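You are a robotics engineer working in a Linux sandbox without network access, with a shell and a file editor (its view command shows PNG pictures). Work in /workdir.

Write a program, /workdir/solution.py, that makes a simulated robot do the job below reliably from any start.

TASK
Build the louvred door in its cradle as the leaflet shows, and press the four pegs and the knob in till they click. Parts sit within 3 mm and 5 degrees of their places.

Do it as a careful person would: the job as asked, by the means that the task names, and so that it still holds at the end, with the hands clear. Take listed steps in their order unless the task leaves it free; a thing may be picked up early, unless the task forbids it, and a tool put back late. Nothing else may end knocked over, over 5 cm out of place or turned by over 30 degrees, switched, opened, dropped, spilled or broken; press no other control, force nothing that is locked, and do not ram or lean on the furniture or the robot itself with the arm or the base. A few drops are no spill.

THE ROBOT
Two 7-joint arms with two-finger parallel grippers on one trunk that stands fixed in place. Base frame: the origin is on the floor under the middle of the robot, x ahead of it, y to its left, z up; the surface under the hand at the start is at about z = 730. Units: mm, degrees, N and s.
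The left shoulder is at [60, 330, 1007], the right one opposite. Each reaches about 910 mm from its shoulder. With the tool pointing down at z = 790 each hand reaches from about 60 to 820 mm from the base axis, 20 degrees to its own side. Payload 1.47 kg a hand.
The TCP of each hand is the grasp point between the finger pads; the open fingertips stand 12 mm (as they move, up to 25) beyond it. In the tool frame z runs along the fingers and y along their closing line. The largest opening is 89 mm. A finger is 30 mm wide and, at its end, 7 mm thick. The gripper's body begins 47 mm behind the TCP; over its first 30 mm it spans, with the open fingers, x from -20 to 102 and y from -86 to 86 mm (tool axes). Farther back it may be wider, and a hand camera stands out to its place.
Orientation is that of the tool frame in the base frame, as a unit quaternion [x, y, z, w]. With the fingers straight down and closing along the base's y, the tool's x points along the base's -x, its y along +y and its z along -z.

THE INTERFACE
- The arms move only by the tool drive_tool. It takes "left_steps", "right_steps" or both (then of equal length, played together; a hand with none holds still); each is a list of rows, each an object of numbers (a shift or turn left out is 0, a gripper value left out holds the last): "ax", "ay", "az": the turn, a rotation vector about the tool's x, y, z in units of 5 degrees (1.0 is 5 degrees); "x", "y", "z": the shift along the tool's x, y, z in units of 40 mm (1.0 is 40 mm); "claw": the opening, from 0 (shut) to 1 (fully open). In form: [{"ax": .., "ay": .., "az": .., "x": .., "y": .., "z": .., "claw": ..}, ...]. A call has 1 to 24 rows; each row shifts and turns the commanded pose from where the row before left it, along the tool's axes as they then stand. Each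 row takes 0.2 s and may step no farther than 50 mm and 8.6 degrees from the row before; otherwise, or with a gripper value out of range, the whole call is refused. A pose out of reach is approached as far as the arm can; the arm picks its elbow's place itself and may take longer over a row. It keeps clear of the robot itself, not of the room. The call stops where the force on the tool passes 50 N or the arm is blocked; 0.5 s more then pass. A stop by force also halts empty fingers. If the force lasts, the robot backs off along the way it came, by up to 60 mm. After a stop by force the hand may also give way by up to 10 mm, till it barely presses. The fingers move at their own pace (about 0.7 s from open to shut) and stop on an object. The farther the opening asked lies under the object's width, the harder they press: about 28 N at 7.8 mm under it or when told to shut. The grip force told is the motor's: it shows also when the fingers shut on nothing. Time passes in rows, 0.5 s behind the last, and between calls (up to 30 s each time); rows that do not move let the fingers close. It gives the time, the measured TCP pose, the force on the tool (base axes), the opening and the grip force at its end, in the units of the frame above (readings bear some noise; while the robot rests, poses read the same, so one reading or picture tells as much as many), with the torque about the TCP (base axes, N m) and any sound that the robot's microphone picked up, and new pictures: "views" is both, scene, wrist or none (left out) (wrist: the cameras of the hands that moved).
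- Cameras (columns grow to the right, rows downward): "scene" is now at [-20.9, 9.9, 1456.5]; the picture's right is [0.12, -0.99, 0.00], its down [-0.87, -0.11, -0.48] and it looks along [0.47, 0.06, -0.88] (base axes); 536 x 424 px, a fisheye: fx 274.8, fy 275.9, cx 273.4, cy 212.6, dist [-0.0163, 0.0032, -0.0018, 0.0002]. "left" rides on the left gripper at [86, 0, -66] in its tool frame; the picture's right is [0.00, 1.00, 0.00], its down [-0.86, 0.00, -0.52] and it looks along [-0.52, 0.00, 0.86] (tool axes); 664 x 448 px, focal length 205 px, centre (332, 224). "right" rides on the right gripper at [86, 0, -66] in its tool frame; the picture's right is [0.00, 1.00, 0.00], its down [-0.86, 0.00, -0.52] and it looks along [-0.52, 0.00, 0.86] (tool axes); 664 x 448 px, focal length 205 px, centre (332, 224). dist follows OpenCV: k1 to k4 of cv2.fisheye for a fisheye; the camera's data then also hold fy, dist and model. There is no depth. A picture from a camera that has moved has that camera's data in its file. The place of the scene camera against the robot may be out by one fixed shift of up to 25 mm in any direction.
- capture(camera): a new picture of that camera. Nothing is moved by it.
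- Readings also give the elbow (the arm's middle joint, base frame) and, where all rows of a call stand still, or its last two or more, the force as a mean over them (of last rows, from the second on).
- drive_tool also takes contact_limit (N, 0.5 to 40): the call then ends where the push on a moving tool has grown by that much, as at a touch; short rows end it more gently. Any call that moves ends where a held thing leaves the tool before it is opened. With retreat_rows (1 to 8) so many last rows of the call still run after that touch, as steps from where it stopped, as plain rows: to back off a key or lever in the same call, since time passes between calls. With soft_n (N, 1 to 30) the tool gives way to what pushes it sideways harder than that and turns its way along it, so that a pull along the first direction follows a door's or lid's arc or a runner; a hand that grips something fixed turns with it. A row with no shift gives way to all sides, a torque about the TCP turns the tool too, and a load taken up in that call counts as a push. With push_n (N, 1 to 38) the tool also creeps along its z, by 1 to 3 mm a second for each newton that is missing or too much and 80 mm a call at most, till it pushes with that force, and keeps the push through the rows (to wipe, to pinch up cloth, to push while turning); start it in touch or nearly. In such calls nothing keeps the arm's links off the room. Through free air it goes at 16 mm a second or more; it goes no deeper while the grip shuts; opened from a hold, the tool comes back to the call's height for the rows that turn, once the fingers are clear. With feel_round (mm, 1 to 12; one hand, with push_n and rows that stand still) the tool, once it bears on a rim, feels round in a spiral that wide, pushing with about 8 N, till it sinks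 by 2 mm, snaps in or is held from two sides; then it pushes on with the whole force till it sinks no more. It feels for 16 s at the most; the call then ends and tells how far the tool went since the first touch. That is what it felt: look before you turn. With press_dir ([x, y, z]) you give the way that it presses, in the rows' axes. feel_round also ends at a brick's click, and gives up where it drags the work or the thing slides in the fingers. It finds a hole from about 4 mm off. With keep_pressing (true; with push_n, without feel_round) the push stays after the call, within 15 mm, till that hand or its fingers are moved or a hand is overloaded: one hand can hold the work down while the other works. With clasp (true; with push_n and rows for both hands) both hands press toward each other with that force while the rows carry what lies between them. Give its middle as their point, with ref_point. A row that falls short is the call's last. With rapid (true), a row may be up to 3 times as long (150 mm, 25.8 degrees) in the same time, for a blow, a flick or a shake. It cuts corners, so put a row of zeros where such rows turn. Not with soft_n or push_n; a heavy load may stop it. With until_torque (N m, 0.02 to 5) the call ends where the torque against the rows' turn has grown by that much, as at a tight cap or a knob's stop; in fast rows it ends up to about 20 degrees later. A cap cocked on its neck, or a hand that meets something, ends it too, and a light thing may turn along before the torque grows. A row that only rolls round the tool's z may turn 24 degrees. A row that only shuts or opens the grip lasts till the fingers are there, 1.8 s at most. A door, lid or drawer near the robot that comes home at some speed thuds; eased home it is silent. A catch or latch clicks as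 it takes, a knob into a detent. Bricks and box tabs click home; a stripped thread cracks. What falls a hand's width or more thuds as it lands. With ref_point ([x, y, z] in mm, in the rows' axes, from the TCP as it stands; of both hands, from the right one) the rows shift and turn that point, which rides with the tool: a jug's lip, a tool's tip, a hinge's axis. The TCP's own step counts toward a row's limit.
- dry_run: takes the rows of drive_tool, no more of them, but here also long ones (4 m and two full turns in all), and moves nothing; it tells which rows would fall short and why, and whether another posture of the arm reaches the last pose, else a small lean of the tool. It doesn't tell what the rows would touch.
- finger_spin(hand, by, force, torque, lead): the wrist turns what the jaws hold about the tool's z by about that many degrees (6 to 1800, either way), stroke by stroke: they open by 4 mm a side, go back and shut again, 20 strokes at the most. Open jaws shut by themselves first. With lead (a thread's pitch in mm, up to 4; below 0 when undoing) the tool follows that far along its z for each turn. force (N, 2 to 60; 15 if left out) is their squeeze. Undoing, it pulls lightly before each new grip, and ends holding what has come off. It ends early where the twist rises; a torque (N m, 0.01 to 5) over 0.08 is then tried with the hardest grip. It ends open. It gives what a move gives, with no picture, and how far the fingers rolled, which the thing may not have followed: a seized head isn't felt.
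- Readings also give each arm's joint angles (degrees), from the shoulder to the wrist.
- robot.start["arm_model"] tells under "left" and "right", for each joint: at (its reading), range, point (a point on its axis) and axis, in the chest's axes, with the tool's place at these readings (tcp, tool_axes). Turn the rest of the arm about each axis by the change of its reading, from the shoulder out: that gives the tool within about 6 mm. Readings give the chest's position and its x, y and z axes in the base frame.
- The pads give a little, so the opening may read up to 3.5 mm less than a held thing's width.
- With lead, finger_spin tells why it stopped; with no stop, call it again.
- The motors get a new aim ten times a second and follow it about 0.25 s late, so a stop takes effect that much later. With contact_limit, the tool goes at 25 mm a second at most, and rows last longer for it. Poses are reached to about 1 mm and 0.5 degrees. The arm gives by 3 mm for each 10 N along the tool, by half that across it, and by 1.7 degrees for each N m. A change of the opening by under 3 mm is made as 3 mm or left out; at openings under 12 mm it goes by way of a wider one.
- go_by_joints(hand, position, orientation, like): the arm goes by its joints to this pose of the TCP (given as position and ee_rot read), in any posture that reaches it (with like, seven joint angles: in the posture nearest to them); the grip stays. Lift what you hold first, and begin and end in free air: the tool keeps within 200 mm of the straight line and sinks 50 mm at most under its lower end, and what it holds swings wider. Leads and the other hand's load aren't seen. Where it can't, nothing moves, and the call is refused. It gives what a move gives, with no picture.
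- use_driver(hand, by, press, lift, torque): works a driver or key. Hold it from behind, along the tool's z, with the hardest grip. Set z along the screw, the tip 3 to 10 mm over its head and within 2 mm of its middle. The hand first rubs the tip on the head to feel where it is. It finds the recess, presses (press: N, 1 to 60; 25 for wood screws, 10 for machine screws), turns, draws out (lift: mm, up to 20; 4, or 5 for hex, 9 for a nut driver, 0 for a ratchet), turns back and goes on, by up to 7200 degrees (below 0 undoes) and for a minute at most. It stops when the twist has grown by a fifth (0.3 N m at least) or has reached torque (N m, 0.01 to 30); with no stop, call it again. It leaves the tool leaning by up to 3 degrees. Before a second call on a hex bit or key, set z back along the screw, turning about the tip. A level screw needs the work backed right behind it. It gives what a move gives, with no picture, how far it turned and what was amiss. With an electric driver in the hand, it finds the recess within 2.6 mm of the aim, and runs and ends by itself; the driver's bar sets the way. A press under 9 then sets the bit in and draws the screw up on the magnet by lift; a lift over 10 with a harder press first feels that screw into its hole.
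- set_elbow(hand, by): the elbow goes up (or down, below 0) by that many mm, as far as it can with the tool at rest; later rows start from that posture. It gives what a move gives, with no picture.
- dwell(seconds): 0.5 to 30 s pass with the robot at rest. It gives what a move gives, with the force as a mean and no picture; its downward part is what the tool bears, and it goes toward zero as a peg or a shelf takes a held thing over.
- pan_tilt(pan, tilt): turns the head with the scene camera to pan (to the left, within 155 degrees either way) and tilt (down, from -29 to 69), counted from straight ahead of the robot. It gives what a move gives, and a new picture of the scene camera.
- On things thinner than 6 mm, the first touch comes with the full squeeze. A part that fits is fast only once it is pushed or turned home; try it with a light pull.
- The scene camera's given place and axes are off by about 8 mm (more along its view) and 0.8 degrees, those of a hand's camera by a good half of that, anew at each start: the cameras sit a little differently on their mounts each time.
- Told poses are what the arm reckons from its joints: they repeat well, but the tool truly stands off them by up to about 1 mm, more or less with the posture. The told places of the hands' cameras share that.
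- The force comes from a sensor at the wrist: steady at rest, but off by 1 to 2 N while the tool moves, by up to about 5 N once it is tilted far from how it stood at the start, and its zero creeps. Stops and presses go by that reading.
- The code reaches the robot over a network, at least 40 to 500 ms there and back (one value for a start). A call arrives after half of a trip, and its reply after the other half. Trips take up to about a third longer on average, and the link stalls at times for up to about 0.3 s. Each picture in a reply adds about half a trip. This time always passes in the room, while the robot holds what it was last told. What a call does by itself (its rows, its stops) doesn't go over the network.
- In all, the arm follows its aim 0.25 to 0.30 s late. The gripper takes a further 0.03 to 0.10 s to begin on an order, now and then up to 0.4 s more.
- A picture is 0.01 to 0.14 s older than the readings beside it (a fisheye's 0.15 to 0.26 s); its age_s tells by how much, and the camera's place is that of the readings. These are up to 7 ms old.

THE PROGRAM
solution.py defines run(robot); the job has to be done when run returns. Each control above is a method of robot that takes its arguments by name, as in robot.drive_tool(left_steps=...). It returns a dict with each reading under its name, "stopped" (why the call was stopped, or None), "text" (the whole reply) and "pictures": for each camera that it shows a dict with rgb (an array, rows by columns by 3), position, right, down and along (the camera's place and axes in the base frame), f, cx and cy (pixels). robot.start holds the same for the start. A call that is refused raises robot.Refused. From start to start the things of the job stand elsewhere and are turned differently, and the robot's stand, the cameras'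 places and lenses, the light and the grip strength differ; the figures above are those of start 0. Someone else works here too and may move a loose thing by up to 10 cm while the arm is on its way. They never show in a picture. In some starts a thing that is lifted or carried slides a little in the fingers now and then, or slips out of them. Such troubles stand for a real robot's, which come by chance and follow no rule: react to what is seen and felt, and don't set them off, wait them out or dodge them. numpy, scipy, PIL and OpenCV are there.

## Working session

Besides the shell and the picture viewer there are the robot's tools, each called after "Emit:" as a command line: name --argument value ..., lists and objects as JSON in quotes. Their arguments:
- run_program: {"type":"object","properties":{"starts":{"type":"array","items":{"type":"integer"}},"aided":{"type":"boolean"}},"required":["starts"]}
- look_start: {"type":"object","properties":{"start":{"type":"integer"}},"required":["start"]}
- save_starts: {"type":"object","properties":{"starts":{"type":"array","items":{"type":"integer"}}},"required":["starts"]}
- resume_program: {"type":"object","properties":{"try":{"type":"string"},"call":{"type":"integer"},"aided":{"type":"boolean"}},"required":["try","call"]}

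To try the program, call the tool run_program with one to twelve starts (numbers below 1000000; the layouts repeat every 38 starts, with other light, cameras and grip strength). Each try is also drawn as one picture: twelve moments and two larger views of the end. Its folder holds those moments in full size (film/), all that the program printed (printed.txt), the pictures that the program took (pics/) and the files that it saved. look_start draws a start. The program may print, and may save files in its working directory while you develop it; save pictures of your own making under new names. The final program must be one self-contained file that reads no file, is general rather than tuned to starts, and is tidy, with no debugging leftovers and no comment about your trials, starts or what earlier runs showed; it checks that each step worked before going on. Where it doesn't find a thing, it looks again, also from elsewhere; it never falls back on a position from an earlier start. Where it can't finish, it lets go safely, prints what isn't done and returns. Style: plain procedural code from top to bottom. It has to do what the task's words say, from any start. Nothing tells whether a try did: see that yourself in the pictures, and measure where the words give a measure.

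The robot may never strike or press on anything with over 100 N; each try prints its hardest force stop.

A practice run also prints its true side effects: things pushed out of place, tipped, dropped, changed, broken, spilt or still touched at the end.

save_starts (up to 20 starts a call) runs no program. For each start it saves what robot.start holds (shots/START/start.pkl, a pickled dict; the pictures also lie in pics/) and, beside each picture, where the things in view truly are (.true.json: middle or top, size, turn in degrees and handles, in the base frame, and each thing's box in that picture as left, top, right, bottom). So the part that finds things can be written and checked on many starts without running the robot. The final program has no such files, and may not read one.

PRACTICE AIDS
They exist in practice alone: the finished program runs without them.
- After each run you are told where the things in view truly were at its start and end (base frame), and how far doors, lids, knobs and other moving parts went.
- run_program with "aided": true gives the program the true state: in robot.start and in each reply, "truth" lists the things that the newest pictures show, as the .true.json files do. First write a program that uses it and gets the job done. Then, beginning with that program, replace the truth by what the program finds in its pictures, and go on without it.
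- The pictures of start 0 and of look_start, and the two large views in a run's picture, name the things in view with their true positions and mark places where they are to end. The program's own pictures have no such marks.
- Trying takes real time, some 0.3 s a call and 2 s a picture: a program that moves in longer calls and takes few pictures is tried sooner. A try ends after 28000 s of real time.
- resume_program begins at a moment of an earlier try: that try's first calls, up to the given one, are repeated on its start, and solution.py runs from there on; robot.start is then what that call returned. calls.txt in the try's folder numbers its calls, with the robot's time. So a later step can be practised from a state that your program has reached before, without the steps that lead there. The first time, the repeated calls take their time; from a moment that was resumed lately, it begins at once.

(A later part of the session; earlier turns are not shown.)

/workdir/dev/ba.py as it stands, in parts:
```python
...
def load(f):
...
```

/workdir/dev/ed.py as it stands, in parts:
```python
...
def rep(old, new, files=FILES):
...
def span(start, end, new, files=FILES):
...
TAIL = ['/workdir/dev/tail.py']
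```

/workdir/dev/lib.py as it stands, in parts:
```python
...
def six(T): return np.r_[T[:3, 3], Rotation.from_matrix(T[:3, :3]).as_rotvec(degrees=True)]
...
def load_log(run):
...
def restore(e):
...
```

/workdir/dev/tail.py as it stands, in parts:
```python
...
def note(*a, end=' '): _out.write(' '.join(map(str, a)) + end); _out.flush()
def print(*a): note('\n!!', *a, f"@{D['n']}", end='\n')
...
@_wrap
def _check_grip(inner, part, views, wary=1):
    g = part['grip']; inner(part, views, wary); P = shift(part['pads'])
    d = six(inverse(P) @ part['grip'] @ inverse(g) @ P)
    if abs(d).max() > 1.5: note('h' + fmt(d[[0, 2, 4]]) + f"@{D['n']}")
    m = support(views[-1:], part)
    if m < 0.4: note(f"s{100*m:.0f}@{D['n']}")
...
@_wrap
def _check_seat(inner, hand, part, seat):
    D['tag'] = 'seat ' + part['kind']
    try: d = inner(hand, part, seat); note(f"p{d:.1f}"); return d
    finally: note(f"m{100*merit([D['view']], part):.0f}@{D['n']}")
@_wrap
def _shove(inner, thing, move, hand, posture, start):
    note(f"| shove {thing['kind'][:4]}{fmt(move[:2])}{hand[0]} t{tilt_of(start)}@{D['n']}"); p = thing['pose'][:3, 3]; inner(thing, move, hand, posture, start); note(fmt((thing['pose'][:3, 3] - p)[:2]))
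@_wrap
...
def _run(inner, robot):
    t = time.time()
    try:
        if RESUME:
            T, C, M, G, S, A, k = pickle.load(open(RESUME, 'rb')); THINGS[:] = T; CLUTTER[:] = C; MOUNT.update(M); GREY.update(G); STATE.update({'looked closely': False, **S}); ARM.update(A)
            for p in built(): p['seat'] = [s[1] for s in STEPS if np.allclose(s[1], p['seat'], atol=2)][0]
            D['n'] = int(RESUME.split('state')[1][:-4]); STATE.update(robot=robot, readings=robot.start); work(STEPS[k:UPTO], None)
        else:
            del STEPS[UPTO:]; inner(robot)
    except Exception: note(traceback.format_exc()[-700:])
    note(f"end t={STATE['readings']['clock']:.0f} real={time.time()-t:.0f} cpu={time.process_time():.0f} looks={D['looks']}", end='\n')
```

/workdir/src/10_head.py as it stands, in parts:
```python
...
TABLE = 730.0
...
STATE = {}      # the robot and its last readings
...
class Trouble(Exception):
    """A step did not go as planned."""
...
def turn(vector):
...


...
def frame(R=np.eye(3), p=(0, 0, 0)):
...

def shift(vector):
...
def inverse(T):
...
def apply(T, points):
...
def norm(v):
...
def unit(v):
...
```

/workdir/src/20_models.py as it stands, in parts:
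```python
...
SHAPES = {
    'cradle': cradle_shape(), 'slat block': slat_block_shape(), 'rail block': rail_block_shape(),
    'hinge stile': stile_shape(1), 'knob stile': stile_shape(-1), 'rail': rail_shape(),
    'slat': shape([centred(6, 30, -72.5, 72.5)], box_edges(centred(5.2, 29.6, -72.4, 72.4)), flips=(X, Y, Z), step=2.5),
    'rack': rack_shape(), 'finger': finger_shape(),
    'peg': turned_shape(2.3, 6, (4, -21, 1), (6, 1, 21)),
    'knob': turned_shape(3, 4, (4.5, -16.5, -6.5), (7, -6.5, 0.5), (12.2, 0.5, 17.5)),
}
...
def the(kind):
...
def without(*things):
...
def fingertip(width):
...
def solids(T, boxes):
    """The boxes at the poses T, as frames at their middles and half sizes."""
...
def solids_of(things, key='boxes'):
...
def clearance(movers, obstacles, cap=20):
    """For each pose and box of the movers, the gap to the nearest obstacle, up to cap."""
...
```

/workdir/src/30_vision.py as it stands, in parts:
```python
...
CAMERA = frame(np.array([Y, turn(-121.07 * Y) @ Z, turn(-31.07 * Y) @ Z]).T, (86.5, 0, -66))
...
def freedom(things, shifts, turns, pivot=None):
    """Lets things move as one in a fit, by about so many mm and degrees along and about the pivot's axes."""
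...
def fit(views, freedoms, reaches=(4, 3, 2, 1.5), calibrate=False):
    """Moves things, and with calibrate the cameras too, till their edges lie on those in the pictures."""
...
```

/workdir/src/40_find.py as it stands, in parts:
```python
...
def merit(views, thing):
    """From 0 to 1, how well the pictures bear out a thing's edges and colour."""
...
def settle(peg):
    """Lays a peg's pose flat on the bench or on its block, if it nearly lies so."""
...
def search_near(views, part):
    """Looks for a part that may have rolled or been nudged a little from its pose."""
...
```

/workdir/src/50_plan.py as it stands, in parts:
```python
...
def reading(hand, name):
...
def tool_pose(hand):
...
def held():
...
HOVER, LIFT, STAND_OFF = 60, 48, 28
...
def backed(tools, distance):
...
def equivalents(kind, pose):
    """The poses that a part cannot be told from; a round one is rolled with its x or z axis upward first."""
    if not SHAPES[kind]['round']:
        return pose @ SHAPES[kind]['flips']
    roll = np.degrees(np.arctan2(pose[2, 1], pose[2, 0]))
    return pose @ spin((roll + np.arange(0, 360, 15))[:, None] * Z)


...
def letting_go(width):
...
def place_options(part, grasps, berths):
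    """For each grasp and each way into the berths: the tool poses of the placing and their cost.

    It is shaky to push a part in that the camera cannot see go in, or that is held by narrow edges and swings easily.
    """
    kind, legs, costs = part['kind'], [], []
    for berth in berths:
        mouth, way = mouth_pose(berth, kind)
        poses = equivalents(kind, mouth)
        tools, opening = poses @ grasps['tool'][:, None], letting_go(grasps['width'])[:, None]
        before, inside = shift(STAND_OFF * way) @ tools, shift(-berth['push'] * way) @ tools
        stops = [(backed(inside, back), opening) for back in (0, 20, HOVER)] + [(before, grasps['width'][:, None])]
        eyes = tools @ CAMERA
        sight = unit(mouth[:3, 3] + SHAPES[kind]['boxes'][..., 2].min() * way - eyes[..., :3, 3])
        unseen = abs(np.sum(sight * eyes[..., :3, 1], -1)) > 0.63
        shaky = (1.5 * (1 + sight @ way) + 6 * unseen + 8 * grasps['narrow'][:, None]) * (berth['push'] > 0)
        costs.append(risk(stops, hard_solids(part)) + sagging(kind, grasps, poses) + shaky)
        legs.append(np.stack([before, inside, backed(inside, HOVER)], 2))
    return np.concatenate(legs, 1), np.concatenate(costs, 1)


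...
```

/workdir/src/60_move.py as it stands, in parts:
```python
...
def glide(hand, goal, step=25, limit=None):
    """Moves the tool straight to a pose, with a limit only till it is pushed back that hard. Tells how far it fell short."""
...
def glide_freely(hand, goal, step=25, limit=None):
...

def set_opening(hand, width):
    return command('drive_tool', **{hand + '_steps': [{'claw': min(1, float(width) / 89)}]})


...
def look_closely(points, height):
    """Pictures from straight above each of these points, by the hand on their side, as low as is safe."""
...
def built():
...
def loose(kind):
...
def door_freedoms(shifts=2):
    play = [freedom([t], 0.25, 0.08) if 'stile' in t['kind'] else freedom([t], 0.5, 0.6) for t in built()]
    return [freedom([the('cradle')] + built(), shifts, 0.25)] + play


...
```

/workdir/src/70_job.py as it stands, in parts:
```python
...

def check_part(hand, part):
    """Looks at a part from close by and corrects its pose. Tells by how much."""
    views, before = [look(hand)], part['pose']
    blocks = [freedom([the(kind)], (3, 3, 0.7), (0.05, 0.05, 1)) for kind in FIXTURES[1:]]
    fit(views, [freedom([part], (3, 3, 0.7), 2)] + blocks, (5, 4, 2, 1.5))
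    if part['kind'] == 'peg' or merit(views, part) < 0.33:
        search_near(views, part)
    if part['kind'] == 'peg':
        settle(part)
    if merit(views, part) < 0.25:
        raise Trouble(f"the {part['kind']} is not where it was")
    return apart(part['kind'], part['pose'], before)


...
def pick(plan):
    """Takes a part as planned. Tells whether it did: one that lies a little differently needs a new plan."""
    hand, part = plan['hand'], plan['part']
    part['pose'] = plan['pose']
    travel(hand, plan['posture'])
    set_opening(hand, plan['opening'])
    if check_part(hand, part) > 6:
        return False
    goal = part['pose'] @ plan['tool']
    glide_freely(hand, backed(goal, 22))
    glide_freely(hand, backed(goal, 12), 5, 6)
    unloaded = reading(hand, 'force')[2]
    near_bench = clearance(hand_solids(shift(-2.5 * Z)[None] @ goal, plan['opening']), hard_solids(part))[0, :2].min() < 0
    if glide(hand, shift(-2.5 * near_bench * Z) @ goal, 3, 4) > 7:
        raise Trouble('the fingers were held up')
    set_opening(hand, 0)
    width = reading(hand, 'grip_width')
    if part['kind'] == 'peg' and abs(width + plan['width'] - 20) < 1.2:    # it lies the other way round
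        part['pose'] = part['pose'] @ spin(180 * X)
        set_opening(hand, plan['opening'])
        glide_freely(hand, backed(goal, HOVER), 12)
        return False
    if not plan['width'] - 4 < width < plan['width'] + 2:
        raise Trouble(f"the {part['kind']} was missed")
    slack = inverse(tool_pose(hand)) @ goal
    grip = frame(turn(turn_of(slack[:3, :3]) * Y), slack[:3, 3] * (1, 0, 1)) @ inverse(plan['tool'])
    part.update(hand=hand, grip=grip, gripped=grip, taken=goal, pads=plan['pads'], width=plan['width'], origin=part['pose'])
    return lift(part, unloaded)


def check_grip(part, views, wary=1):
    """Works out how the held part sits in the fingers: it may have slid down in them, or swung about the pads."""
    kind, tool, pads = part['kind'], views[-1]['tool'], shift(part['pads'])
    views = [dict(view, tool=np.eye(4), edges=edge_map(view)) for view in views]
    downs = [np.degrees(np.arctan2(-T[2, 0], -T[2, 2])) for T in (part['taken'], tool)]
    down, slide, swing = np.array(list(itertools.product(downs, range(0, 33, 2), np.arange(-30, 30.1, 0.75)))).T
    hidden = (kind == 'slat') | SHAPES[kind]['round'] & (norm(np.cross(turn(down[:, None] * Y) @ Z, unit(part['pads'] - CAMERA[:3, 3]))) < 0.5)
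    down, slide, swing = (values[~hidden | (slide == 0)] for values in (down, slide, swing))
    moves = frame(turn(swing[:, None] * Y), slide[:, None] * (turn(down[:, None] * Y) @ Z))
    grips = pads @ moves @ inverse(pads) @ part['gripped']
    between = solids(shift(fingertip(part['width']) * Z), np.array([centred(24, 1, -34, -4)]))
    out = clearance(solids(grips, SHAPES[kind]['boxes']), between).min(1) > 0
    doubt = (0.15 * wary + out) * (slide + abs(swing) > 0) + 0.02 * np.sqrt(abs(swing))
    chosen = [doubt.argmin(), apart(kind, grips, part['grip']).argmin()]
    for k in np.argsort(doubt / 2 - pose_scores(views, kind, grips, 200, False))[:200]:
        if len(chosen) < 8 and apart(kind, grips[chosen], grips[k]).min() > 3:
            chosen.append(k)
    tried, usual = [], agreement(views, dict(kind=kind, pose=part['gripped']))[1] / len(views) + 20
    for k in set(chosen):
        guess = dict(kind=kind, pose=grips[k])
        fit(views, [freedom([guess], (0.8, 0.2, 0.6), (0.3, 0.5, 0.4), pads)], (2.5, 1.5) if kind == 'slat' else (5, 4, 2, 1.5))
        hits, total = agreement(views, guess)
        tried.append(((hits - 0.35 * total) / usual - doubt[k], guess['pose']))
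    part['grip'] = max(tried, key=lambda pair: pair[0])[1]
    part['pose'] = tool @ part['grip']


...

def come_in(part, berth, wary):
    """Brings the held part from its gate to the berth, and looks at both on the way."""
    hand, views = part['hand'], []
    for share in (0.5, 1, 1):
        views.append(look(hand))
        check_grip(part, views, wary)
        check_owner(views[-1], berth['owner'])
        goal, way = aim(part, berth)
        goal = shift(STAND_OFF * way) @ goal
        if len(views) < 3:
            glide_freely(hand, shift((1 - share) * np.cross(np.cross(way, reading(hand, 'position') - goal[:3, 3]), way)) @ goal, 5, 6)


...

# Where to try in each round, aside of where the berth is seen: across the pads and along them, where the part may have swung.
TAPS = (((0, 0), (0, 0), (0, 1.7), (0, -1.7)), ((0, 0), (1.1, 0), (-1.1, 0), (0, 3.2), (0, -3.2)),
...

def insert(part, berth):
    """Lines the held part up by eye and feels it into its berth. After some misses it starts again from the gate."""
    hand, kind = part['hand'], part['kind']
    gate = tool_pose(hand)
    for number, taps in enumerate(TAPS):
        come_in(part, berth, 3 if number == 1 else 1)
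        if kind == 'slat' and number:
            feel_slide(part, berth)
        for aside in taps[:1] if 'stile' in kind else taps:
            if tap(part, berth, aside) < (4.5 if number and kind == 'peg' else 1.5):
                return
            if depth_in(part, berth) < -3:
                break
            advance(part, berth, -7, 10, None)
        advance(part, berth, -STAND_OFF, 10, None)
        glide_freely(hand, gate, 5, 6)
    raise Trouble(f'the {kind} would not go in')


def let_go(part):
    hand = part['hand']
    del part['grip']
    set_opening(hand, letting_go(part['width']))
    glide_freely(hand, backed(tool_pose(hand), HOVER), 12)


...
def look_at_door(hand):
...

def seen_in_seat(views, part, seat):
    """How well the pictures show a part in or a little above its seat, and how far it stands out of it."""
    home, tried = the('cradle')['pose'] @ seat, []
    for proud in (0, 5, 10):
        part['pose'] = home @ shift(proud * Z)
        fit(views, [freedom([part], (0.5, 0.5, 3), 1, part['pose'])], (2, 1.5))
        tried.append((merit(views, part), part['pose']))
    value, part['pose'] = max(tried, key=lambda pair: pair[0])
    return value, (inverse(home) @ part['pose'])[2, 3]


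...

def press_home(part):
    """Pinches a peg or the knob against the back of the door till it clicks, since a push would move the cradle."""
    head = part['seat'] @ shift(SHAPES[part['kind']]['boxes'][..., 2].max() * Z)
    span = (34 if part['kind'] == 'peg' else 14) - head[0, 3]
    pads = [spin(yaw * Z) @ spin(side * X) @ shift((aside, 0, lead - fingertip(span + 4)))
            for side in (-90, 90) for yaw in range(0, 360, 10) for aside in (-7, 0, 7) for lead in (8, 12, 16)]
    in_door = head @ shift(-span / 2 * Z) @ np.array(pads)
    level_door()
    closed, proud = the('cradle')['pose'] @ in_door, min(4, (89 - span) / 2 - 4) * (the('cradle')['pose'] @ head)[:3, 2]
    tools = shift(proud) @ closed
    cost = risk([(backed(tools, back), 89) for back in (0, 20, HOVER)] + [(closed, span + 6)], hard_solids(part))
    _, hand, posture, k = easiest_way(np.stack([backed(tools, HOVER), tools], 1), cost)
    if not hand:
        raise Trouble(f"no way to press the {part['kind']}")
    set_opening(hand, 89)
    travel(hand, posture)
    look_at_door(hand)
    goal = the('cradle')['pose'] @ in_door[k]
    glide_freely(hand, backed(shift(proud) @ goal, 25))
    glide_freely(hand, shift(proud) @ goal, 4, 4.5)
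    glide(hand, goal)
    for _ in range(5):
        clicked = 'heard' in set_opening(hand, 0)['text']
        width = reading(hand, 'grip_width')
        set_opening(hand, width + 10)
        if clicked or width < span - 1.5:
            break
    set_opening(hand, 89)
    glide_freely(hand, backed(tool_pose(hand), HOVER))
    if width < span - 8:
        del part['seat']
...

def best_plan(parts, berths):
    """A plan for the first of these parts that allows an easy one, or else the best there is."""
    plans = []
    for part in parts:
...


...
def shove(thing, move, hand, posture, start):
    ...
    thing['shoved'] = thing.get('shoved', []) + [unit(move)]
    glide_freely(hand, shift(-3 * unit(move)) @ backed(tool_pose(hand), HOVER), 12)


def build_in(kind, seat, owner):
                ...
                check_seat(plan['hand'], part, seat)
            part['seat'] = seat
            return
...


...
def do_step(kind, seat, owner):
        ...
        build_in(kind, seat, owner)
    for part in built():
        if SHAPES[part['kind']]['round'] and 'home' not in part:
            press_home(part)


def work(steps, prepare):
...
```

View /workdir/viz/a.png

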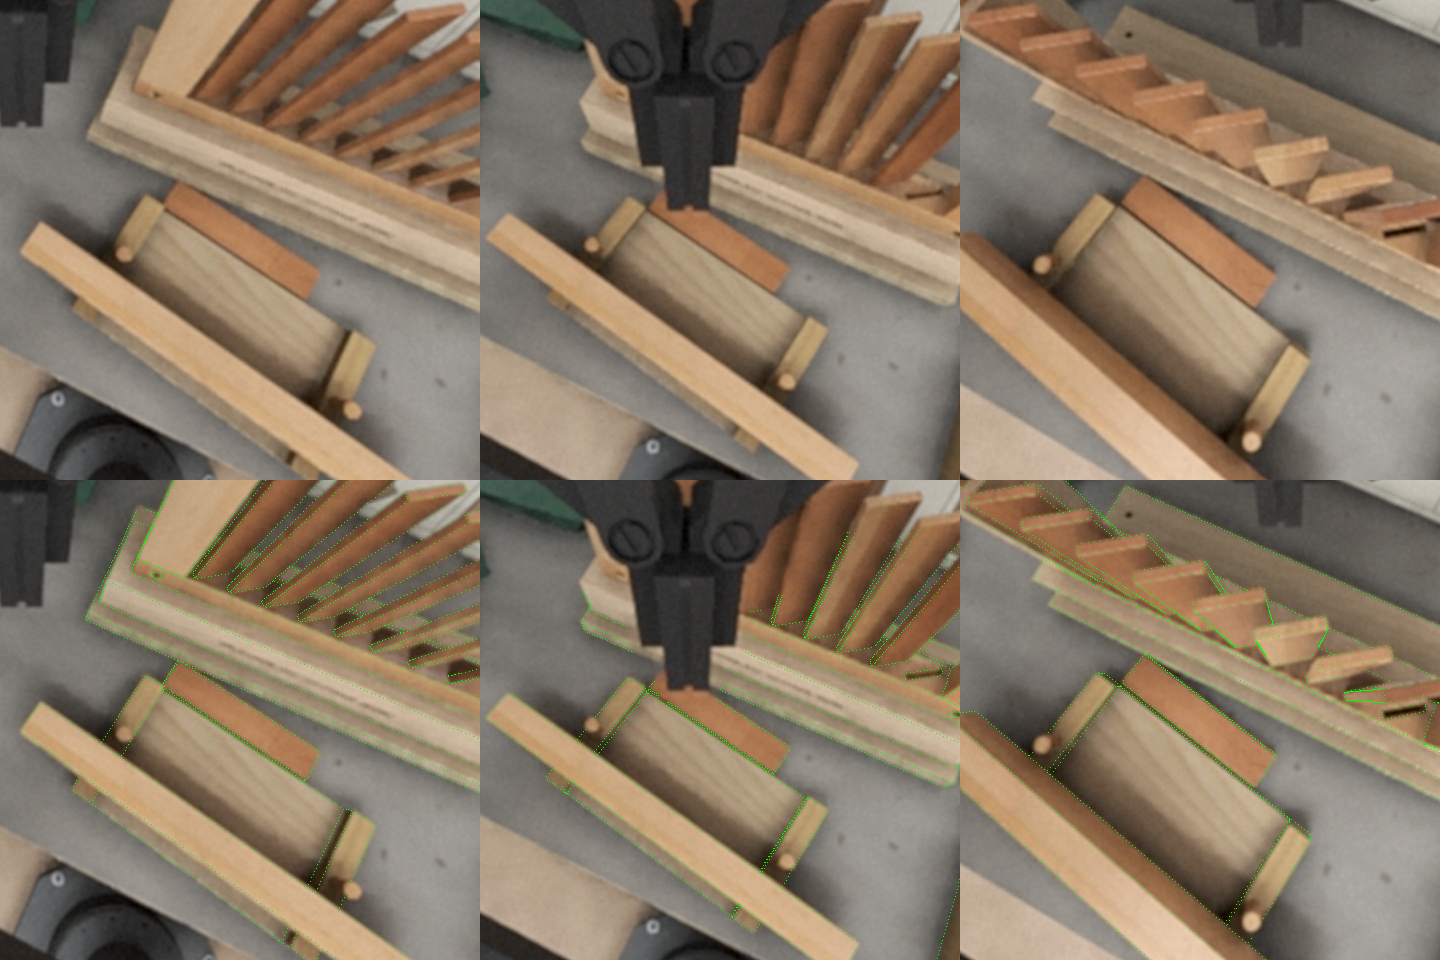

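```bash
cd /workdir && for f in runs/0[23]*/out.txt; do n=$(grep -c "slat@" $f); if [ $n -ge 5 ]; then echo -n "$(dirname $f | sed 's/runs.//;s/_start/:/') "; fi; done; echo; grep -n "slipped\|thud" runs/0[23]*/out.txt | cut -c1-200
```

```text
022:0 022:1 022:3 022:4 022:8 032:0 032:2 032:3 032:4 032:5 032:6 033:0 033:10 033:6 033:7 033:8 033:9 038:17 038:18 038:19 038:23 038:28 038:33 039:12 039:15 039:17 039:22 039:23 039:26 039:27 039:31 039:35 039:7 
runs/022_start8/out.txt:5:3 slat@112 | L c5 w6 t0>0 d2.3 m75@116 g6.0 SLID(2.0 7.5 -15.1)@122 T(-0.1 -0.4 6.8) <heard: thud> m24@136 
runs/032_start2/out.txt:20:close  [53, 54, 64, 59] | L c9 w12 t44>47 d1.9 m66@503 g12.4 h(-4.5 1.7 -4.5)@513 ~(1.2 -0.5 6.1) t(0.8 -0.8 6.2) ~(0.0 0.0 6.1) t(0.4 -0.2 6.1) ~(-1.1 -0.2 6.0) t(-2.1 -0.5
runs/032_start5/out.txt:10:8 slat@233 | L c7 w6 t30>30 d1.9 m80@236 g6.9 <heard: thud> [stop@242 stopped (left hand): the held thing left the tool; the comma] 
runs/032_start5/out.txt:11:!! slat: the slat slipped out @242
runs/033_start7/out.txt:14:!! slat: the slat slipped out @479
runs/039_start12/out.txt:16:close  [57, 60, 79, 67] | R c9 w12 t29>60 d0.5 m53@418 g12.4 h(-1.3 0.1 4.7)@432 ~(-0.1 0.1 3.3) t(0.0 0.2 3.4) ~(-0.3 -0.1 3.2) t(-0.2 -0.2 3.2) ~(-2.9 0.3 10.3) t(-2.6 0.
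runs/039_start23/out.txt:10:8 slat@262 | R c6 w6 t0>0 d1.3 m86@266 g6.0 <heard: thud, thud> [stop@274 stopped (right hand): the held thing left the tool; the comm] 
runs/039_start23/out.txt:11:!! slat: the slat slipped out @274
runs/039_start7/out.txt:14:!! slat: the slat slipped out @488
```

```bash
cd /workdir && cat > dev/k1.py <<'E'
exec(open('dev/lib.py').read())
for run in sorted(glob.glob('runs/03[389]_start*')):
    run=run[5:]
    try: L=load_log(run)
    except Exception: continue
    for e,nx in zip(L,L[1:]):
        if e['tag']=='pick knob' and nx['tag']=='grip knob':
            v=restore(e); k=loose('knob')[0]; b=k['pose'].copy(); check_part(e['hand'],k); t=[t for t in e['truth'] or [] if t['name']=='white knob']
            blk=the('rail block')['pose']
            line=[l for l in open(f'runs/{run}/out.txt') if f"@{e['n']} " in l][0].split(f"@{e['n']} ")[1].split('| press')[0]
            print(run[4:],e['n'],'in block',apply(inverse(blk),k['pose'][None,:3,3])[0].round(1),'axis',k['pose'][:2,2].round(2),'est',k['pose'][:3,3].round(1),t and (t[0]['centre'],t[0]['tilt']), 'miss',line.count(' t('), line[-22:])
print(t)
E
python dev/k1.py; sed -n '/^def turn_right_way/,/^def search(/p' src/40_find.py
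```

```text
start0 672 in block [-34.3 -75.7  34.7] axis [ 0.02 -0.01] est [ 321.2 -185.5  763.8] [] miss 1 1 4.6) T(0.5 0.2 9.7) 
start6 691 in block [-35.1 -76.4  34.4] axis [0.03 0.03] est [270.2 -85.6 764.5] ([270.0, -85.0, 766.0], 0) miss 0 4.7) T(-0.4 -0.4 9.5) 
start18 608 in block [-35.3 -76.   35. ] axis [-0.02  0.06] est [ 368.6 -235.2  765. ] [] miss 0  4.2) T(-0.6 0.3 9.9) 
start19 650 in block [-35.4 -76.2  34.1] axis [0.02 0.02] est [ 369.8 -286.   764.3] ([370.0, -286.0, 766.0], 0) miss 0 4.0 T(-0.5 -0.2 10.5) 
start28 823 in block [-33.2 -75.1  37.4] axis [-0.04 -0.03] est [344.5 -59.1 767.5] [] miss 3  0.7) T(1.5 -0.4 9.1) 
start12 1040 in block [-34.5 -76.5  35.5] axis [ 0.   -0.01] est [ 321.7 -110.3  765.2] [] miss 0 24.0 T(-0.3 -0.1 9.5) 
start15 857 in block [-35.  -76.7  34.7] axis [-0.01  0.06] est [ 371.3 -231.1  765.1] [] miss 13 3.4) T(1.3 -1.1 10.1) 
start17 893 in block [-34.8 -76.   36.3] axis [-0.   -0.04] est [ 420.6 -136.6  766.6] ([420.0, -136.0, 766.0], 0) miss 0 23.9 T(-0.4 -0.2 9.8) 
start22 774 in block [-35.1 -74.8  34.1] axis [ 0.01 -0.03] est [ 342.5 -135.1  764.6] ([344.0, -135.0, 766.0], 0) miss 3  3.7) T(1.1 -0.9 9.2) 
start27 830 in block [-34.8 -76.6  35.4] axis [-0.02  0.04] est [ 419.6 -185.6  765.9] ([421.0, -186.0, 766.0], 0) miss 3 2 4.7) T(2.1 0.1 9.1) 
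start31 846 in block [-35.1 -75.8  34.5] axis [-0.    0.04] est [ 447.6 -185.9  764.8] [] miss 1  5.8) T(0.4 -0.1 9.6) 
start35 642 in block [-34.3 -77.5  33.6] axis [-0.04  0.08] est [ 370.6 -236.4  764.9] ([370.0, -236.0, 766.0], 0) miss 2 5.0) T(-2.3 0.4 10.1) 
start7 868 in block [-35.3 -76.9  35. ] axis [-0.02 -0.04] est [ 532.  -194.3  764.7] ([531.0, -194.0, 766.0], 0) miss 0 24.0 T(-0.4 0.3 10.1) 
[{'name': 'white knob', 'centre': [531.0, -194.0, 766.0], 'size': [24.0, 24.0, 33.0], 'yaw': -178.0, 'tilt': 0, 'foot_top_z': [750.0, 783.0]}]
def turn_right_way(views, peg):
    """Turns a lying peg's pose end for end if the pictures show its colour to be wider at the tip than at the head."""
    wider = 0
    for view in views:
        aside = unit(np.cross(apply(inverse(peg['pose']), camera(view)[None, :3, 3])[0], Z))
        points = np.array([z * Z + r * aside for z in range(4, 17, 2) for r in (-5.5, -4.5, 4.5, 5.5)])
        wider += colour_sum([view], 'peg', apply(peg['pose'], points)).sum() - colour_sum([view], 'peg', apply(peg['pose'], -points)).sum()
    if wider < -1 and peg['pose'][2, 2] < 0.5:
        peg['pose'] = peg['pose'] @ spin(180 * X)
        fit(views, [freedom([peg], (3, 3, 0.7), 2)], (3, 2, 1.5))


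def settle(peg):
    """Lays a peg's pose flat on the bench or on its block, if it nearly lies so."""
    for level in (TABLE + 6, TABLE + 36):
        place, axis = peg['pose'][:3, 3], peg['pose'][:3, 2]
        if abs(axis[2]) < 0.3 and abs(place[2] - level) < 5:
            flat = frame(turn(np.degrees(np.cross(axis, unit(axis * (1, 1, 0))))) @ peg['pose'][:3, :3], (*place[:2], level))
            if clearance(solids(flat, SHAPES['peg']['cores']), solids_of(without(peg), 'cores')).min() > -3:
                peg['pose'] = flat


def search_near(views, part):
    """Looks for a part that may have rolled or been nudged a little from its pose."""
    kind, middle = part['kind'], shift(part['pose'][:3, 3])
    lying = kind == 'peg' and abs(part['pose'][2, 2]) < 0.5
    yaws = np.add.outer((0, 180)[:1 + lying], np.linspace(-24, 24, 9)).reshape(-1, 1)
    steps = shift([(x, y, 0) for x in range(-14, 15, 2) for y in range(-14, 15, 2)])
    poses = (steps[:, None] @ middle @ spin(yaws * Z) @ inverse(middle) @ part['pose']).reshape(-1, 4, 4)
    scores = pose_scores(views, kind, poses, 120, False) + 0.1 * colour_sum(views, kind, apply(poses, spine(kind, 5))).mean(1)
    poses, tried = poses[np.argsort(-scores)[:300]], [(merit(views, part) + (0.02 if kind == 'peg' else 0.15), part['pose'])]
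    THINGS[:] = without(part)
    for pose in distinct(kind, poses[overlap(kind, poses) < 3], 6):
        guess = dict(kind=kind, pose=pose)
        fit(views, [freedom([guess], (3, 3, 0.3), (0.5, 0.5, 4) if lying else 2)], (3, 2, 1.5))
        tried.append((merit(views, guess) - 0.12 * (pose[:3, 2] @ part['pose'][:3, 2] < 0), guess['pose']))
    THINGS.append(part)
    part['pose'] = max(tried, key=lambda pair: pair[0])[1]


def rests(thing):
    """Whether a part lies on the bench or touches a known thing."""
    gap = clearance(solids_of([thing]), solids_of(without(thing))).min()
    return min(gap, lowest(thing['kind'], thing['pose']) - TABLE) < (20 if 'stile' in thing['kind'] else 3)


def search(views, kind, count, least=0.5):
```

```bash
cd /workdir && python - <<'E'
exec(open('dev/ed.py').read())
# knob model, standing round parts
rep("(12.2, 0.5, 17.5))","(12.2, 0.5, 16.4))")
rep("""    fit(views, [freedom([part], (3, 3, 0.7), 2)] + blocks, (5, 4, 2, 1.5))
    if part['kind'] == 'peg' or merit(views, part) < 0.33:
        search_near(views, part)
    if part['kind'] == 'peg':
        settle(part)
""","""    fit(views, [freedom([part], (3, 3, 0.7), 2)] + blocks, (5, 4, 2, 1.5))
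    if part['kind'] == 'peg' or merit(views, part) < 0.33:
        search_near(views, part)
    if SHAPES[part['kind']]['round']:
        settle(views, part)
""")
span("def settle(peg):","def search_near",'''def settle(views, part):
    """Sets a round part's pose upright, or a peg's flat on the bench or on its block, if it is nearly so."""
    place, axis = part['pose'][:3, 3], part['pose'][:3, 2]
    if axis[2] > 0.98:
        part['pose'] = frame(turn(np.degrees(np.cross(axis, Z))) @ part['pose'][:3, :3], place)
        fit(views, [freedom([part], (2, 2, 0.7), 0.05)], (2, 1.5))
    for level in (TABLE + 6, TABLE + 36):
        if part['kind'] == 'peg' and abs(axis[2]) < 0.3 and abs(place[2] - level) < 5:
            flat = frame(turn(np.degrees(np.cross(axis, unit(axis * (1, 1, 0))))) @ part['pose'][:3, :3], (*place[:2], level))
            if clearance(solids(flat, SHAPES['peg']['cores']), solids_of(without(part), 'cores')).min() > -3:
                part['pose'] = flat


''')
# retreats
rep("""def set_opening(hand, width):""","""def withdraw(hand, aside=0 * Z):
    glide(hand, shift(aside) @ backed(tool_pose(hand), HOVER), 12)


def set_opening(hand, width):""")
rep("""        glide_freely(hand, backed(goal, HOVER), 12)
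        return False""","""        withdraw(hand)
        return False""")
rep("""    set_opening(hand, letting_go(part['width']))
    glide_freely(hand, backed(tool_pose(hand), HOVER), 12)""","""    set_opening(hand, letting_go(part['width']))
    withdraw(hand)""")
rep("""    glide_freely(hand, shift(-3 * unit(move)) @ backed(tool_pose(hand), HOVER), 12)""","""    withdraw(hand, -3 * unit(move))""")
# press
rep("(34 if part['kind'] == 'peg' else 14) - head[0, 3]","(32 if part['kind'] == 'peg' else 14) - head[0, 3]")
rep("fingertip(span + 4)","fingertip(span + 5)")
rep("min(4, (89 - span) / 2 - 4)","min(4, (89 - span) / 2 - 5)")
rep("[(closed, span + 6)]","[(closed, span + 7)]")
span("        clicked = 'heard' in set_opening","def best_plan","""        clicked = 'snap' in set_opening(hand, 0)['text']
        width = reading(hand, 'grip_width')
        set_opening(hand, width + 10)
        if clicked or width < span + 0.7:
            break
    set_opening(hand, 89)
    withdraw(hand)
    if width < span - (3 if clicked else 1.2):
        del part['seat']
        raise Trouble(f"the {part['kind']} is not in its hole")
    if not clicked and width > span + 0.7:
        raise Trouble(f"the {part['kind']} did not click")


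""")
span("def seen_in_seat(views, part, seat):","def press_home",'''def seen_in_seat(views, part):
    """How well the pictures show a part in or a little above its seat."""
    values = []
    for proud in (0, 5, 10):
        part['pose'] = the('cradle')['pose'] @ part['seat'] @ shift(proud * Z)
        fit(views, [freedom([part], (0.5, 0.5, 3), 1, part['pose'])], (2, 1.5))
        values.append(merit(views, part))
    return max(values)


def check_seat(part):
    """Looks whether a part that was let go is in its seat, if in doubt from elsewhere too."""
    if seen_in_seat(look_at_door(STATE['working'] or 'right'), part) < 0.35:
        lookouts = apply(shift(part['pose'][:3, 3]), np.array([[-110, -40, 0], [-110, 40, 0]]))
        if seen_in_seat(look_closely(lookouts, TABLE + 290), part) < 0.3:
            del part['seat']
            raise Trouble(f"the {part['kind']} is not in its seat")


''')
rep("""            if not SHAPES[kind]['round']:
                check_seat(plan['hand'], part, seat)
            part['seat'] = seat""","""            part['seat'] = seat""")
rep("""    for part in built():
        if SHAPES[part['kind']]['round'] and 'home' not in part:
            press_home(part)
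""","""    for part in built():
        if 'home' not in part:
            (press_home if SHAPES[kind]['round'] else check_seat)(part)
            part['home'] = True
""")
rep("""    play = [freedom([t], 0.25, 0.08) if 'stile' in t['kind'] else freedom([t], 0.5, 0.6) for t in built()]
    return [freedom([the('cradle')] + built(), shifts, 0.25)] + play""","""    parts = [t for t in built() if 'home' in t]
    play = [freedom([t], 0.25, 0.08) if 'stile' in t['kind'] else freedom([t], 0.5, 0.6) for t in parts]
    return [freedom([the('cradle')] + parts, shifts, 0.25)] + play""")
# grip doubts
rep('''def check_grip(part, views, wary=1):
    """Works out how the held part sits in the fingers: it may have slid down in them, or swung about the pads."""''','''def check_grip(part, views, doubts=DOUBTS[0]):
    """Works out how the held part sits in the fingers: it may have slid down in them, or swung about the pads."""''')
rep("""    doubt = (0.15 * wary + out) * (slide + abs(swing) > 0) + 0.02 * np.sqrt(abs(swing))
""","""    doubt = np.where(swing == 0, doubts[0] * (slide > 0), doubts[1] * (1 + 2 * SHAPES[kind]['round']))
    doubt += out * (doubt > 0) + 0.02 * np.sqrt(abs(swing))
""")
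rep("def come_in(part, berth, wary):","def come_in(part, berth, doubts):")
rep("check_grip(part, views, wary)","check_grip(part, views, doubts)")
rep("come_in(part, berth, 3 if number == 1 else 1)","come_in(part, berth, DOUBTS[number])")
span("# Where to try in each round","def insert(","")
rep("""def check_part(hand, part):""","""# For each round of putting a part in: how unlikely it is taken to have slid or swung in the fingers,
# and where to try aside of where the berth is seen, across the pads and along them.
DOUBTS = ((0.15, 0.4), (0.15, 0.15), (0.45, 0.45), (0.15, 0.15))
TAPS = (((0, 0), (0, 0), (0, 1.7), (0, -1.7)), ((0, 0), (1.1, 0), (-1.1, 0), (0, 3.2), (0, -3.2)),
        ((0, 0), (1.1, -1.7), (-1.1, 1.7), (1.1, 1.7), (-1.1, -1.7)), ((0, 0), (0, 4.8), (0, -4.8), (2, 0), (-2, 0)))


def check_part(hand, part):""")
rep("""        shaky = (1.5 * (1 + sight @ way) + 6 * unseen + 8 * grasps['narrow'][:, None]) * (berth['push'] > 0)""",
"""        end_on = (kind == 'slat') * np.exp(-(1 + sight @ way) / 0.012)
        shaky = (1.5 * (1 + sight @ way) + 4 * end_on + 6 * unseen + 8 * grasps['narrow'][:, None]) * (berth['push'] > 0)""")
rep("It is shaky to push a part in that the camera cannot see go in, or that is held by narrow edges and swings easily.","It is shaky to push a part in that the camera sees end on or cannot see go in, or that is held by narrow edges.")
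rep("def _check_grip(inner, part, views, wary=1):\n    g = part['grip']; inner(part, views, wary)","def _check_grip(inner, part, views, *a):\n    g = part['grip']; inner(part, views, *a)",TAIL)
span("def _check_seat(inner, hand, part, seat):","@_wrap\ndef _shove","""def _check_seat(inner, part):
    D['tag'] = 'seat ' + part['kind']
    try: inner(part)
    finally: note(f"m{100*merit([D['view']], part):.0f}@{D['n']}")
""",TAIL)
rep("            for p in built(): p['seat'] =","            for p in built(): p['home'] = True; p['seat'] =",TAIL)
E
grep -n "settle(" src/*.py; head -20 dev/g3.py; head -12 dev/g4.py; cat dev/st1.py | head -30
```

```text
src/40_find.py:277:def settle(views, part):
src/40_find.py:336:            settle(thing)
src/70_job.py:20:        settle(views, part)
exec(open('dev/lib.py').read())
L=load_log(sys.argv[1]); views=[]; part=None
for n in sys.argv[2:]:
    e=entry(L,int(n)); v=restore(e); p=held()[0]
    if part is None: part=dict(p,grip=p['gripped'])
    views.append(v); check_grip(part,views); P=shift(part['pads'])
    vv=dict(v,tool=np.eye(4))
    print(n,six(inverse(P)@part['grip']@inverse(part['gripped'])@P),[round(support([vv],dict(kind=p['kind'],pose=g)),2) for g in (part['gripped'],part['grip'],p['grip'])])
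# python dev/g4.py RUN n n RUN n : replays check_part
exec(open('dev/lib.py').read())
ims=[]
for n in sys.argv[1:]:
    if 'start' in n: L=load_log(n); continue
    e=entry(L,int(n)); v=restore(e); kind=e['tag'].split(' ',1)[-1]
    p=sorted(all_of(kind),key=lambda t:norm(t['pose'][:3,3]-apply(v['tool'],75*Z[None])[0]))[0]; t=time.time()
    try: d=check_part(e['hand'],p)
    except Trouble as x: d=-1
    print(e['n'], round(float(d),1), round(float(merit([v],p)),2), round(float(support([v],p)),2), p['pose'][:3,3].round(1), f'{time.time()-t:.1f}s'); ims.append(zoom(v,p['pose'][:3,3],30,4,None))
sheet(ims,7)
import glob,re,collections,sys
S=collections.defaultdict(list)
for f in sorted(glob.glob('runs/0[2-9]*/out.txt')):
    if int(f[5:8])<int(sys.argv[1]): continue
    for l in open(f):
        m=re.match(r'\d+ (slat|rail|peg|knob)@',l)
        if not m: continue
        for seg in l.split('|')[1:]:
            g=re.match(r' (\w) c(\d+) w(\d+) t(\d+)>(\d+)',seg)
            if not g or ' g' not in seg: continue
            S[(m[1],int(g[3]),int(g[5]))].append((len(re.findall(r' t\(',seg)),f[5:16]))
for k in sorted(S):
    v=[a for a,b in S[k]]
    print(k,len(v),'first',sum(a==0 for a in v),'miss',[ (a,b[0:3]+b[9:]) for a,b in S[k] if a>1])
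```

```bash
cd /workdir && sed -n '/^def search(/,/^def bare_bench/p' src/40_find.py; python - <<'E'
exec(open('dev/ed.py').read())
rep("settle(thing)","settle(views, thing)")
rep("look_at_door(STATE['working'] or 'right')","look_at_door(STATE['working'])")
span("def _check_seat(inner, part):","@_wrap\ndef _shove","""def _check_seat(inner, part):
    D['tag'] = 'seat ' + part['kind']; inner(part)
@_wrap
def _seen_in_seat(inner, views, part):
    m = inner(views, part); note(f"m{100*m:.0f}@{D['n']}"); return m
""",TAIL)
E
python dev/k1.py 2>&1 | cut -c1-150; for a in "039_start12 426 428 430 432" "039_start12 704 706 708 710" "039_start12 945 947 949" "039_start31 436 438 440" "039_start22 208 210 212"; do echo $a; python dev/g3.py $a; done
```

```text
def search(views, kind, count, least=0.5):
    """Adds up to count things of this kind, as far as the pictures show them."""
    if count < 1:
        return
    model, tried = SHAPES[kind], []
    for view in views:
        mask_known(view)
    poses = poses_on_colour(views, kind) if model['round'] else poses_on_lines(kind, space_lines(views, 12)[0])
    if kind in FIXTURES:
        poses = upright(poses[(poses[:, 2, 2] > 0.985) & (abs(poses[:, 2, 3] - TABLE) < 12)], TABLE)
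    else:
        poses = poses[poses[:, 0, 3] < max(t['pose'][0, 3] for t in THINGS if t['kind'] in FIXTURES) + 125]
    poses = poses[lowest(kind, poses) > TABLE - 10]
    for pose in best_poses(views, kind, poses, 20 if model['round'] else 3 + 3 * count):
        thing = dict(kind=kind, pose=pose)
        loose = freedom([thing], (5, 5, 0.1), (0.02, 0.02, 3)) if kind in FIXTURES else freedom([thing], 4, 8)
        fit(views, [loose], (2, 2, 1.5) if model['round'] else (4, 3, 2, 1.5))
        if kind == 'peg':
            turn_right_way(views, thing)
        toppled = 'stile' in kind and thing['pose'][2, 2] < 0.9
        tried.append((merit(views, thing) * (1 if rests(thing) and not toppled else 0.85), thing))
        if kind == 'peg':
            settle(thing)
    for value, thing in sorted(tried, key=lambda pair: -pair[0]):
        if count and value > least and overlap(kind, thing['pose']) < (2 if value < 0.6 else 5):
            thing['merit'] = value
            THINGS.append(thing)
            count -= 1


def take_stock(views, kinds):
    """Adds the parts of these kinds that stand in their places in the blocks."""
    guesses = [dict(kind=kind, pose=the(STORES[kind][0])['pose'] @ pose) for kind in kinds for pose in STORES[kind][1]]
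    guesses = [t for t in guesses if all(apart(t['kind'], t['pose'], o['pose']) > 15 for o in all_of(t['kind']))]
    THINGS.extend(guesses)
    fit(views, [freedom([t], (2, 2, 0.5), 2) for t in guesses])
    for t in guesses: t['merit'] = merit(views, t)
    THINGS[:] = without(*[t for t in guesses if merit(views, t) < 0.42])
    return guesses


def bare_bench(view):
start0 672 in block [-34.7 -75.9  35. ] axis [ 0. -0.] est [ 320.8 -185.7  764.1] [] miss 1 1 4.6) T(0.5 0.2 9.7) 
start6 691 in block [-34.5 -75.9  34.7] axis [0. 0.] est [270.8 -85.2 764.8] ([270.0, -85.0, 766.0], 0) miss 0 4.7) T(-0.4 -0.4 9.5) 
start18 608 in block [-35.5 -75.5  35.3] axis [-0.  0.] est [ 368.4 -234.7  765.2] [] miss 0  4.2) T(-0.6 0.3 9.9) 
start19 650 in block [-35.2 -76.1  34.4] axis [0. 0.] est [ 370.  -285.9  764.6] ([370.0, -286.0, 766.0], 0) miss 0 4.0 T(-0.5 -0.2 10.5) 
start28 823 in block [-33.9 -75.6  37.4] axis [-0. -0.] est [343.8 -59.6 767.5] [] miss 3  0.7) T(1.5 -0.4 9.1) 
start12 1040 in block [-34.6 -76.6  35.8] axis [ 0. -0.] est [ 321.6 -110.4  765.5] [] miss 0 24.0 T(-0.3 -0.1 9.5) 
start15 857 in block [-35.3 -75.6  35. ] axis [-0.  0.] est [ 371.1 -230.   765.4] [] miss 13 3.4) T(1.3 -1.1 10.1) 
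start17 893 in block [-34.9 -76.4  36.4] axis [-0. -0.] est [ 420.5 -137.   766.7] ([420.0, -136.0, 766.0], 0) miss 0 23.9 T(-0.4 -0.2 9.8) 
start22 774 in block [-34.9 -75.2  34.4] axis [ 0. -0.] est [ 342.7 -135.5  765. ] ([344.0, -135.0, 766.0], 0) miss 3  3.7) T(1.1 -0.9 9.2) 
start27 830 in block [-35.  -75.9  35.7] axis [-0.  0.] est [ 419.4 -185.   766.2] ([421.0, -186.0, 766.0], 0) miss 3 2 4.7) T(2.1 0.1 9.1) 
start31 846 in block [-35.2 -75.   34.8] axis [-0.  0.] est [ 447.5 -185.1  765. ] [] miss 1  5.8) T(0.4 -0.1 9.6) 
start35 642 in block [-34.7 -76.4  33.9] axis [-0.  0.] est [ 370.2 -235.2  765.2] ([370.0, -236.0, 766.0], 0) miss 2 5.0) T(-2.3 0.4 10.1) 
start7 868 in block [-36.2 -76.6  35.5] axis [-0. -0.] est [ 531.7 -195.2  765.2] ([531.0, -194.0, 766.0], 0) miss 0 24.0 T(-0.4 0.3 10.1) 
[{'name': 'white knob', 'centre': [531.0, -194.0, 766.0], 'size': [24.0, 24.0, 33.0], 'yaw': -178.0, 'tilt': 0, 'foot_top_z': [750.0, 783.0]}]
039_start12 426 428 430 432
426 [ 0.25  0.06  0.16 -0.03  0.18 -0.03] [np.float64(0.47), np.float64(0.59), np.float64(0.47)]
428 [ 0.24  0.06 -0.18 -0.04  0.73 -0.04] [np.float64(0.52), np.float64(0.53), np.float64(0.51)]
430 [ 0.29  0.06 -0.25 -0.06  0.88 -0.05] [np.float64(0.57), np.float64(0.6), np.float64(0.58)]
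432 [ 0.39  0.09 -0.37 -0.04  0.97 -0.04] [np.float64(0.56), np.float64(0.63), np.float64(0.6)]
039_start12 704 706 708 710
704 [ 0.28 -0.11  0.11  0.   -0.03  0.02] [np.float64(0.48), np.float64(0.47), np.float64(0.48)]
706 [ 0.46 -0.01  0.13  0.    0.04  0.01] [np.float64(0.29), np.float64(0.32), np.float64(0.23)]
708 [-0.02  0.04  1.27 -0.   -0.01  0.  ] [np.float64(0.29), np.float64(0.58), np.float64(0.67)]
710 [ 0.09 -0.06  1.27 -0.01  0.17 -0.02] [np.float64(0.33), np.float64(0.56), np.float64(0.43)]
039_start12 945 947 949
945 [ 0.74  0.17  0.14  0.   -0.26 -0.25] [np.float64(0.5), np.float64(0.59), np.float64(0.58)]
947 [ 1.16  0.18 -0.01  0.   -0.53 -0.33] [np.float64(0.46), np.float64(0.57), np.float64(0.54)]
949 [ 1.56  0.17 -0.26  0.01 -0.8  -0.39] [np.float64(0.5), np.float64(0.66), np.float64(0.72)]
039_start31 436 438 440
436 [-0.74  0.   -0.11 -0.    0.01  0.  ] [np.float64(0.35), np.float64(0.52), np.float64(0.35)]
438 [-0.96  0.    0.3  -0.01  0.01  0.01] [np.float64(0.52), np.float64(0.43), np.float64(0.41)]
440 [ -0.5    0.01  -0.69   0.01 -17.11  -0.02] [np.float64(0.51), np.float64(0.54), np.float64(0.53)]
039_start22 208 210 212
208 [-0.25  0.01 -0.28 -0.08  0.13  0.  ] [np.float64(0.25), np.float64(0.32), np.float64(0.25)]
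210 [ 0.02 -0.01 -0.16 -0.13  3.1   0.01] [np.float64(0.25), np.float64(0.56), np.float64(0.25)]
212 [ 0.16  0.01  0.24 -0.07 11.85  0.03] [np.float64(0.3), np.float64(0.65), np.float64(0.5)]
```

```bash
cd /workdir && cat > dev/g9.py <<'E'
# first-round looks of every slat: estimate against truth
exec(open('dev/lib.py').read())
import copy
if not os.path.exists('dev/slatlooks.pkl'):
    out=[]
    for run in sorted(glob.glob('runs/03[2389]_start*')):
        try: L=load_log(run[5:])
        except Exception: continue
        for i,e in enumerate(L[:-3]):
            if e['tag']=='pick slat' and all(x['tag']=='grip slat' for x in L[i+1:i+4]) and L[i+3]['truth']: out.append((run[5:],L[i+1:i+4]))
    pickle.dump(out,open('dev/slatlooks.pkl','wb'))
cases=pickle.load(open('dev/slatlooks.pkl','rb')); k,m=map(int,sys.argv[1:3]); n=0
for run,es in cases[k::m]:
    views=[]; part=None
    for e in es:
        v=restore(e); p=held()[0]
        if part is None: part=dict(p,grip=p['gripped'])
        views.append(v); check_grip(part,views)
    P=shift(part['pads']); d=six(inverse(P)@part['grip']@inverse(part['gripped'])@P); base=v['tool']@part['gripped']
    t=min([t for t in e['truth'] if 'slat' in t['name']],key=lambda t:norm(base[:3,3]-t['centre']))
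    true=(t['centre']-base[:3,3])@v['tool'][:3,:3]; est=(part['pose'][:3,3]-base[:3,3])@v['tool'][:3,:3]; n+=1
    if norm(true)>3 or norm(est)>2: print(run[1:3]+run[9:],e['n'],f"t{np.degrees(np.arccos(-v['tool'][2,2])):.0f}",'true',true[[0,2]].round(),t['tilt'],'est',est[[0,2]].round(),d[4].round(),flush=True)
print(n)
E
python - <<'E'
exec(open('/workdir/dev/ed.py').read())
rep("""    hidden = (kind == 'slat') | SHAPES[kind]['round'] & (norm(np.cross(turn(down[:, None] * Y) @ Z, unit(part['pads'] - CAMERA[:3, 3]))) < 0.5)
""","""    hidden = norm(np.cross(turn(down[:, None] * Y) @ Z, unit(part['pads'] - CAMERA[:3, 3]))) < (0.5 if SHAPES[kind]['round'] else 0.2)
""")
E
export OMP_NUM_THREADS=1 OPENBLAS_NUM_THREADS=1; timeout 100 python dev/g9.py 0 500; (timeout 450 python dev/g9.py 0 2 > /tmp/a.txt &); timeout 450 python dev/g9.py 1 2 > /tmp/b.txt; sleep 5; cat /tmp/a.txt /tmp/b.txt | sort
```

```text
320 126 t1 true [1. 1.] 0 est [ 2. -0.] 1.0
1
128
129
320 126 t1 true [1. 1.] 0 est [ 2. -0.] 1.0
320 265 t17 true [-3. -1.] 0 est [-2. -2.] -2.0
322 289 t3 true [4. 1.] 0 est [ 2. 15.] 1.0
323 237 t1 true [0. 3.] 0 est [-0.  3.] -1.0
324 298 t0 true [ 0. 12.] 2 est [-1. 12.] -1.0
324 345 t0 true [1. 4.] 0 est [0. 3.] -0.0
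325 206 t1 true [2. 1.] 0 est [ 2. -1.] 1.0
3310 153 t1 true [1. 0.] 1 est [ 2. -1.] 1.0
3310 201 t1 true [1. 0.] 1 est [ 2. -1.] 1.0
3310 227 t3 true [ 2. -0.] 1 est [0. 7.] 0.0
337 434 t13 true [1. 5.] 1 est [0. 4.] 1.0
339 149 t0 true [-0.  6.] 1 est [-1.  5.] -1.0
3817 258 t31 true [-3. -1.] 3 est [-2. -1.] -1.0
3819 240 t17 true [-1.  1.] 2 est [-5.  6.] -4.0
3823 257 t2 true [1. 5.] 1 est [1. 3.] 1.0
3823 367 t15 true [-0.  1.] 0 est [-4.  9.] -1.0
3828 237 t1 true [2. 0.] 0 est [2. 0.] 1.0
3833 126 t2 true [3. 0.] 0 est [1. 0.] 0.0
3833 200 t1 true [2. 0.] 0 est [ 2. -1.] 1.0
3833 226 t4 true [ 1. 15.] 2 est [ 2. 14.] 1.0
3833 308 t14 true [-3. 12.] 1 est [-3. 11.] -0.0
3912 331 t29 true [1. 0.] 0 est [-2.  3.] 1.0
3915 364 t30 true [-1.  3.] 1 est [0. 0.] -0.0
3915 438 t20 true [-2.  3.] 3 est [-3.  3.] -2.0
3915 484 t2 true [2. 1.] 0 est [2. 0.] 2.0
3917 202 t1 true [0. 1.] 0 est [ 2. -1.] 0.0
3917 323 t63 true [-1.  1.] 3 est [-1. -4.] -3.0
3922 214 t12 true [2. 4.] 9 est [2. 3.] 3.0
3922 334 t13 true [-1.  6.] 1 est [-1.  6.] 0.0
3922 370 t34 true [1. 1.] 9 est [9. 7.] 10.0
3931 440 t62 true [-10. -12.] 3 est [-3.  2.] 0.0
3935 181 t14 true [0. 4.] 1 est [0. 4.] 1.0
3935 301 t4 true [3. 1.] 1 est [4. 1.] 3.0
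397 572 t14 true [3. 0.] 2 est [-1.  4.] 0.0
```

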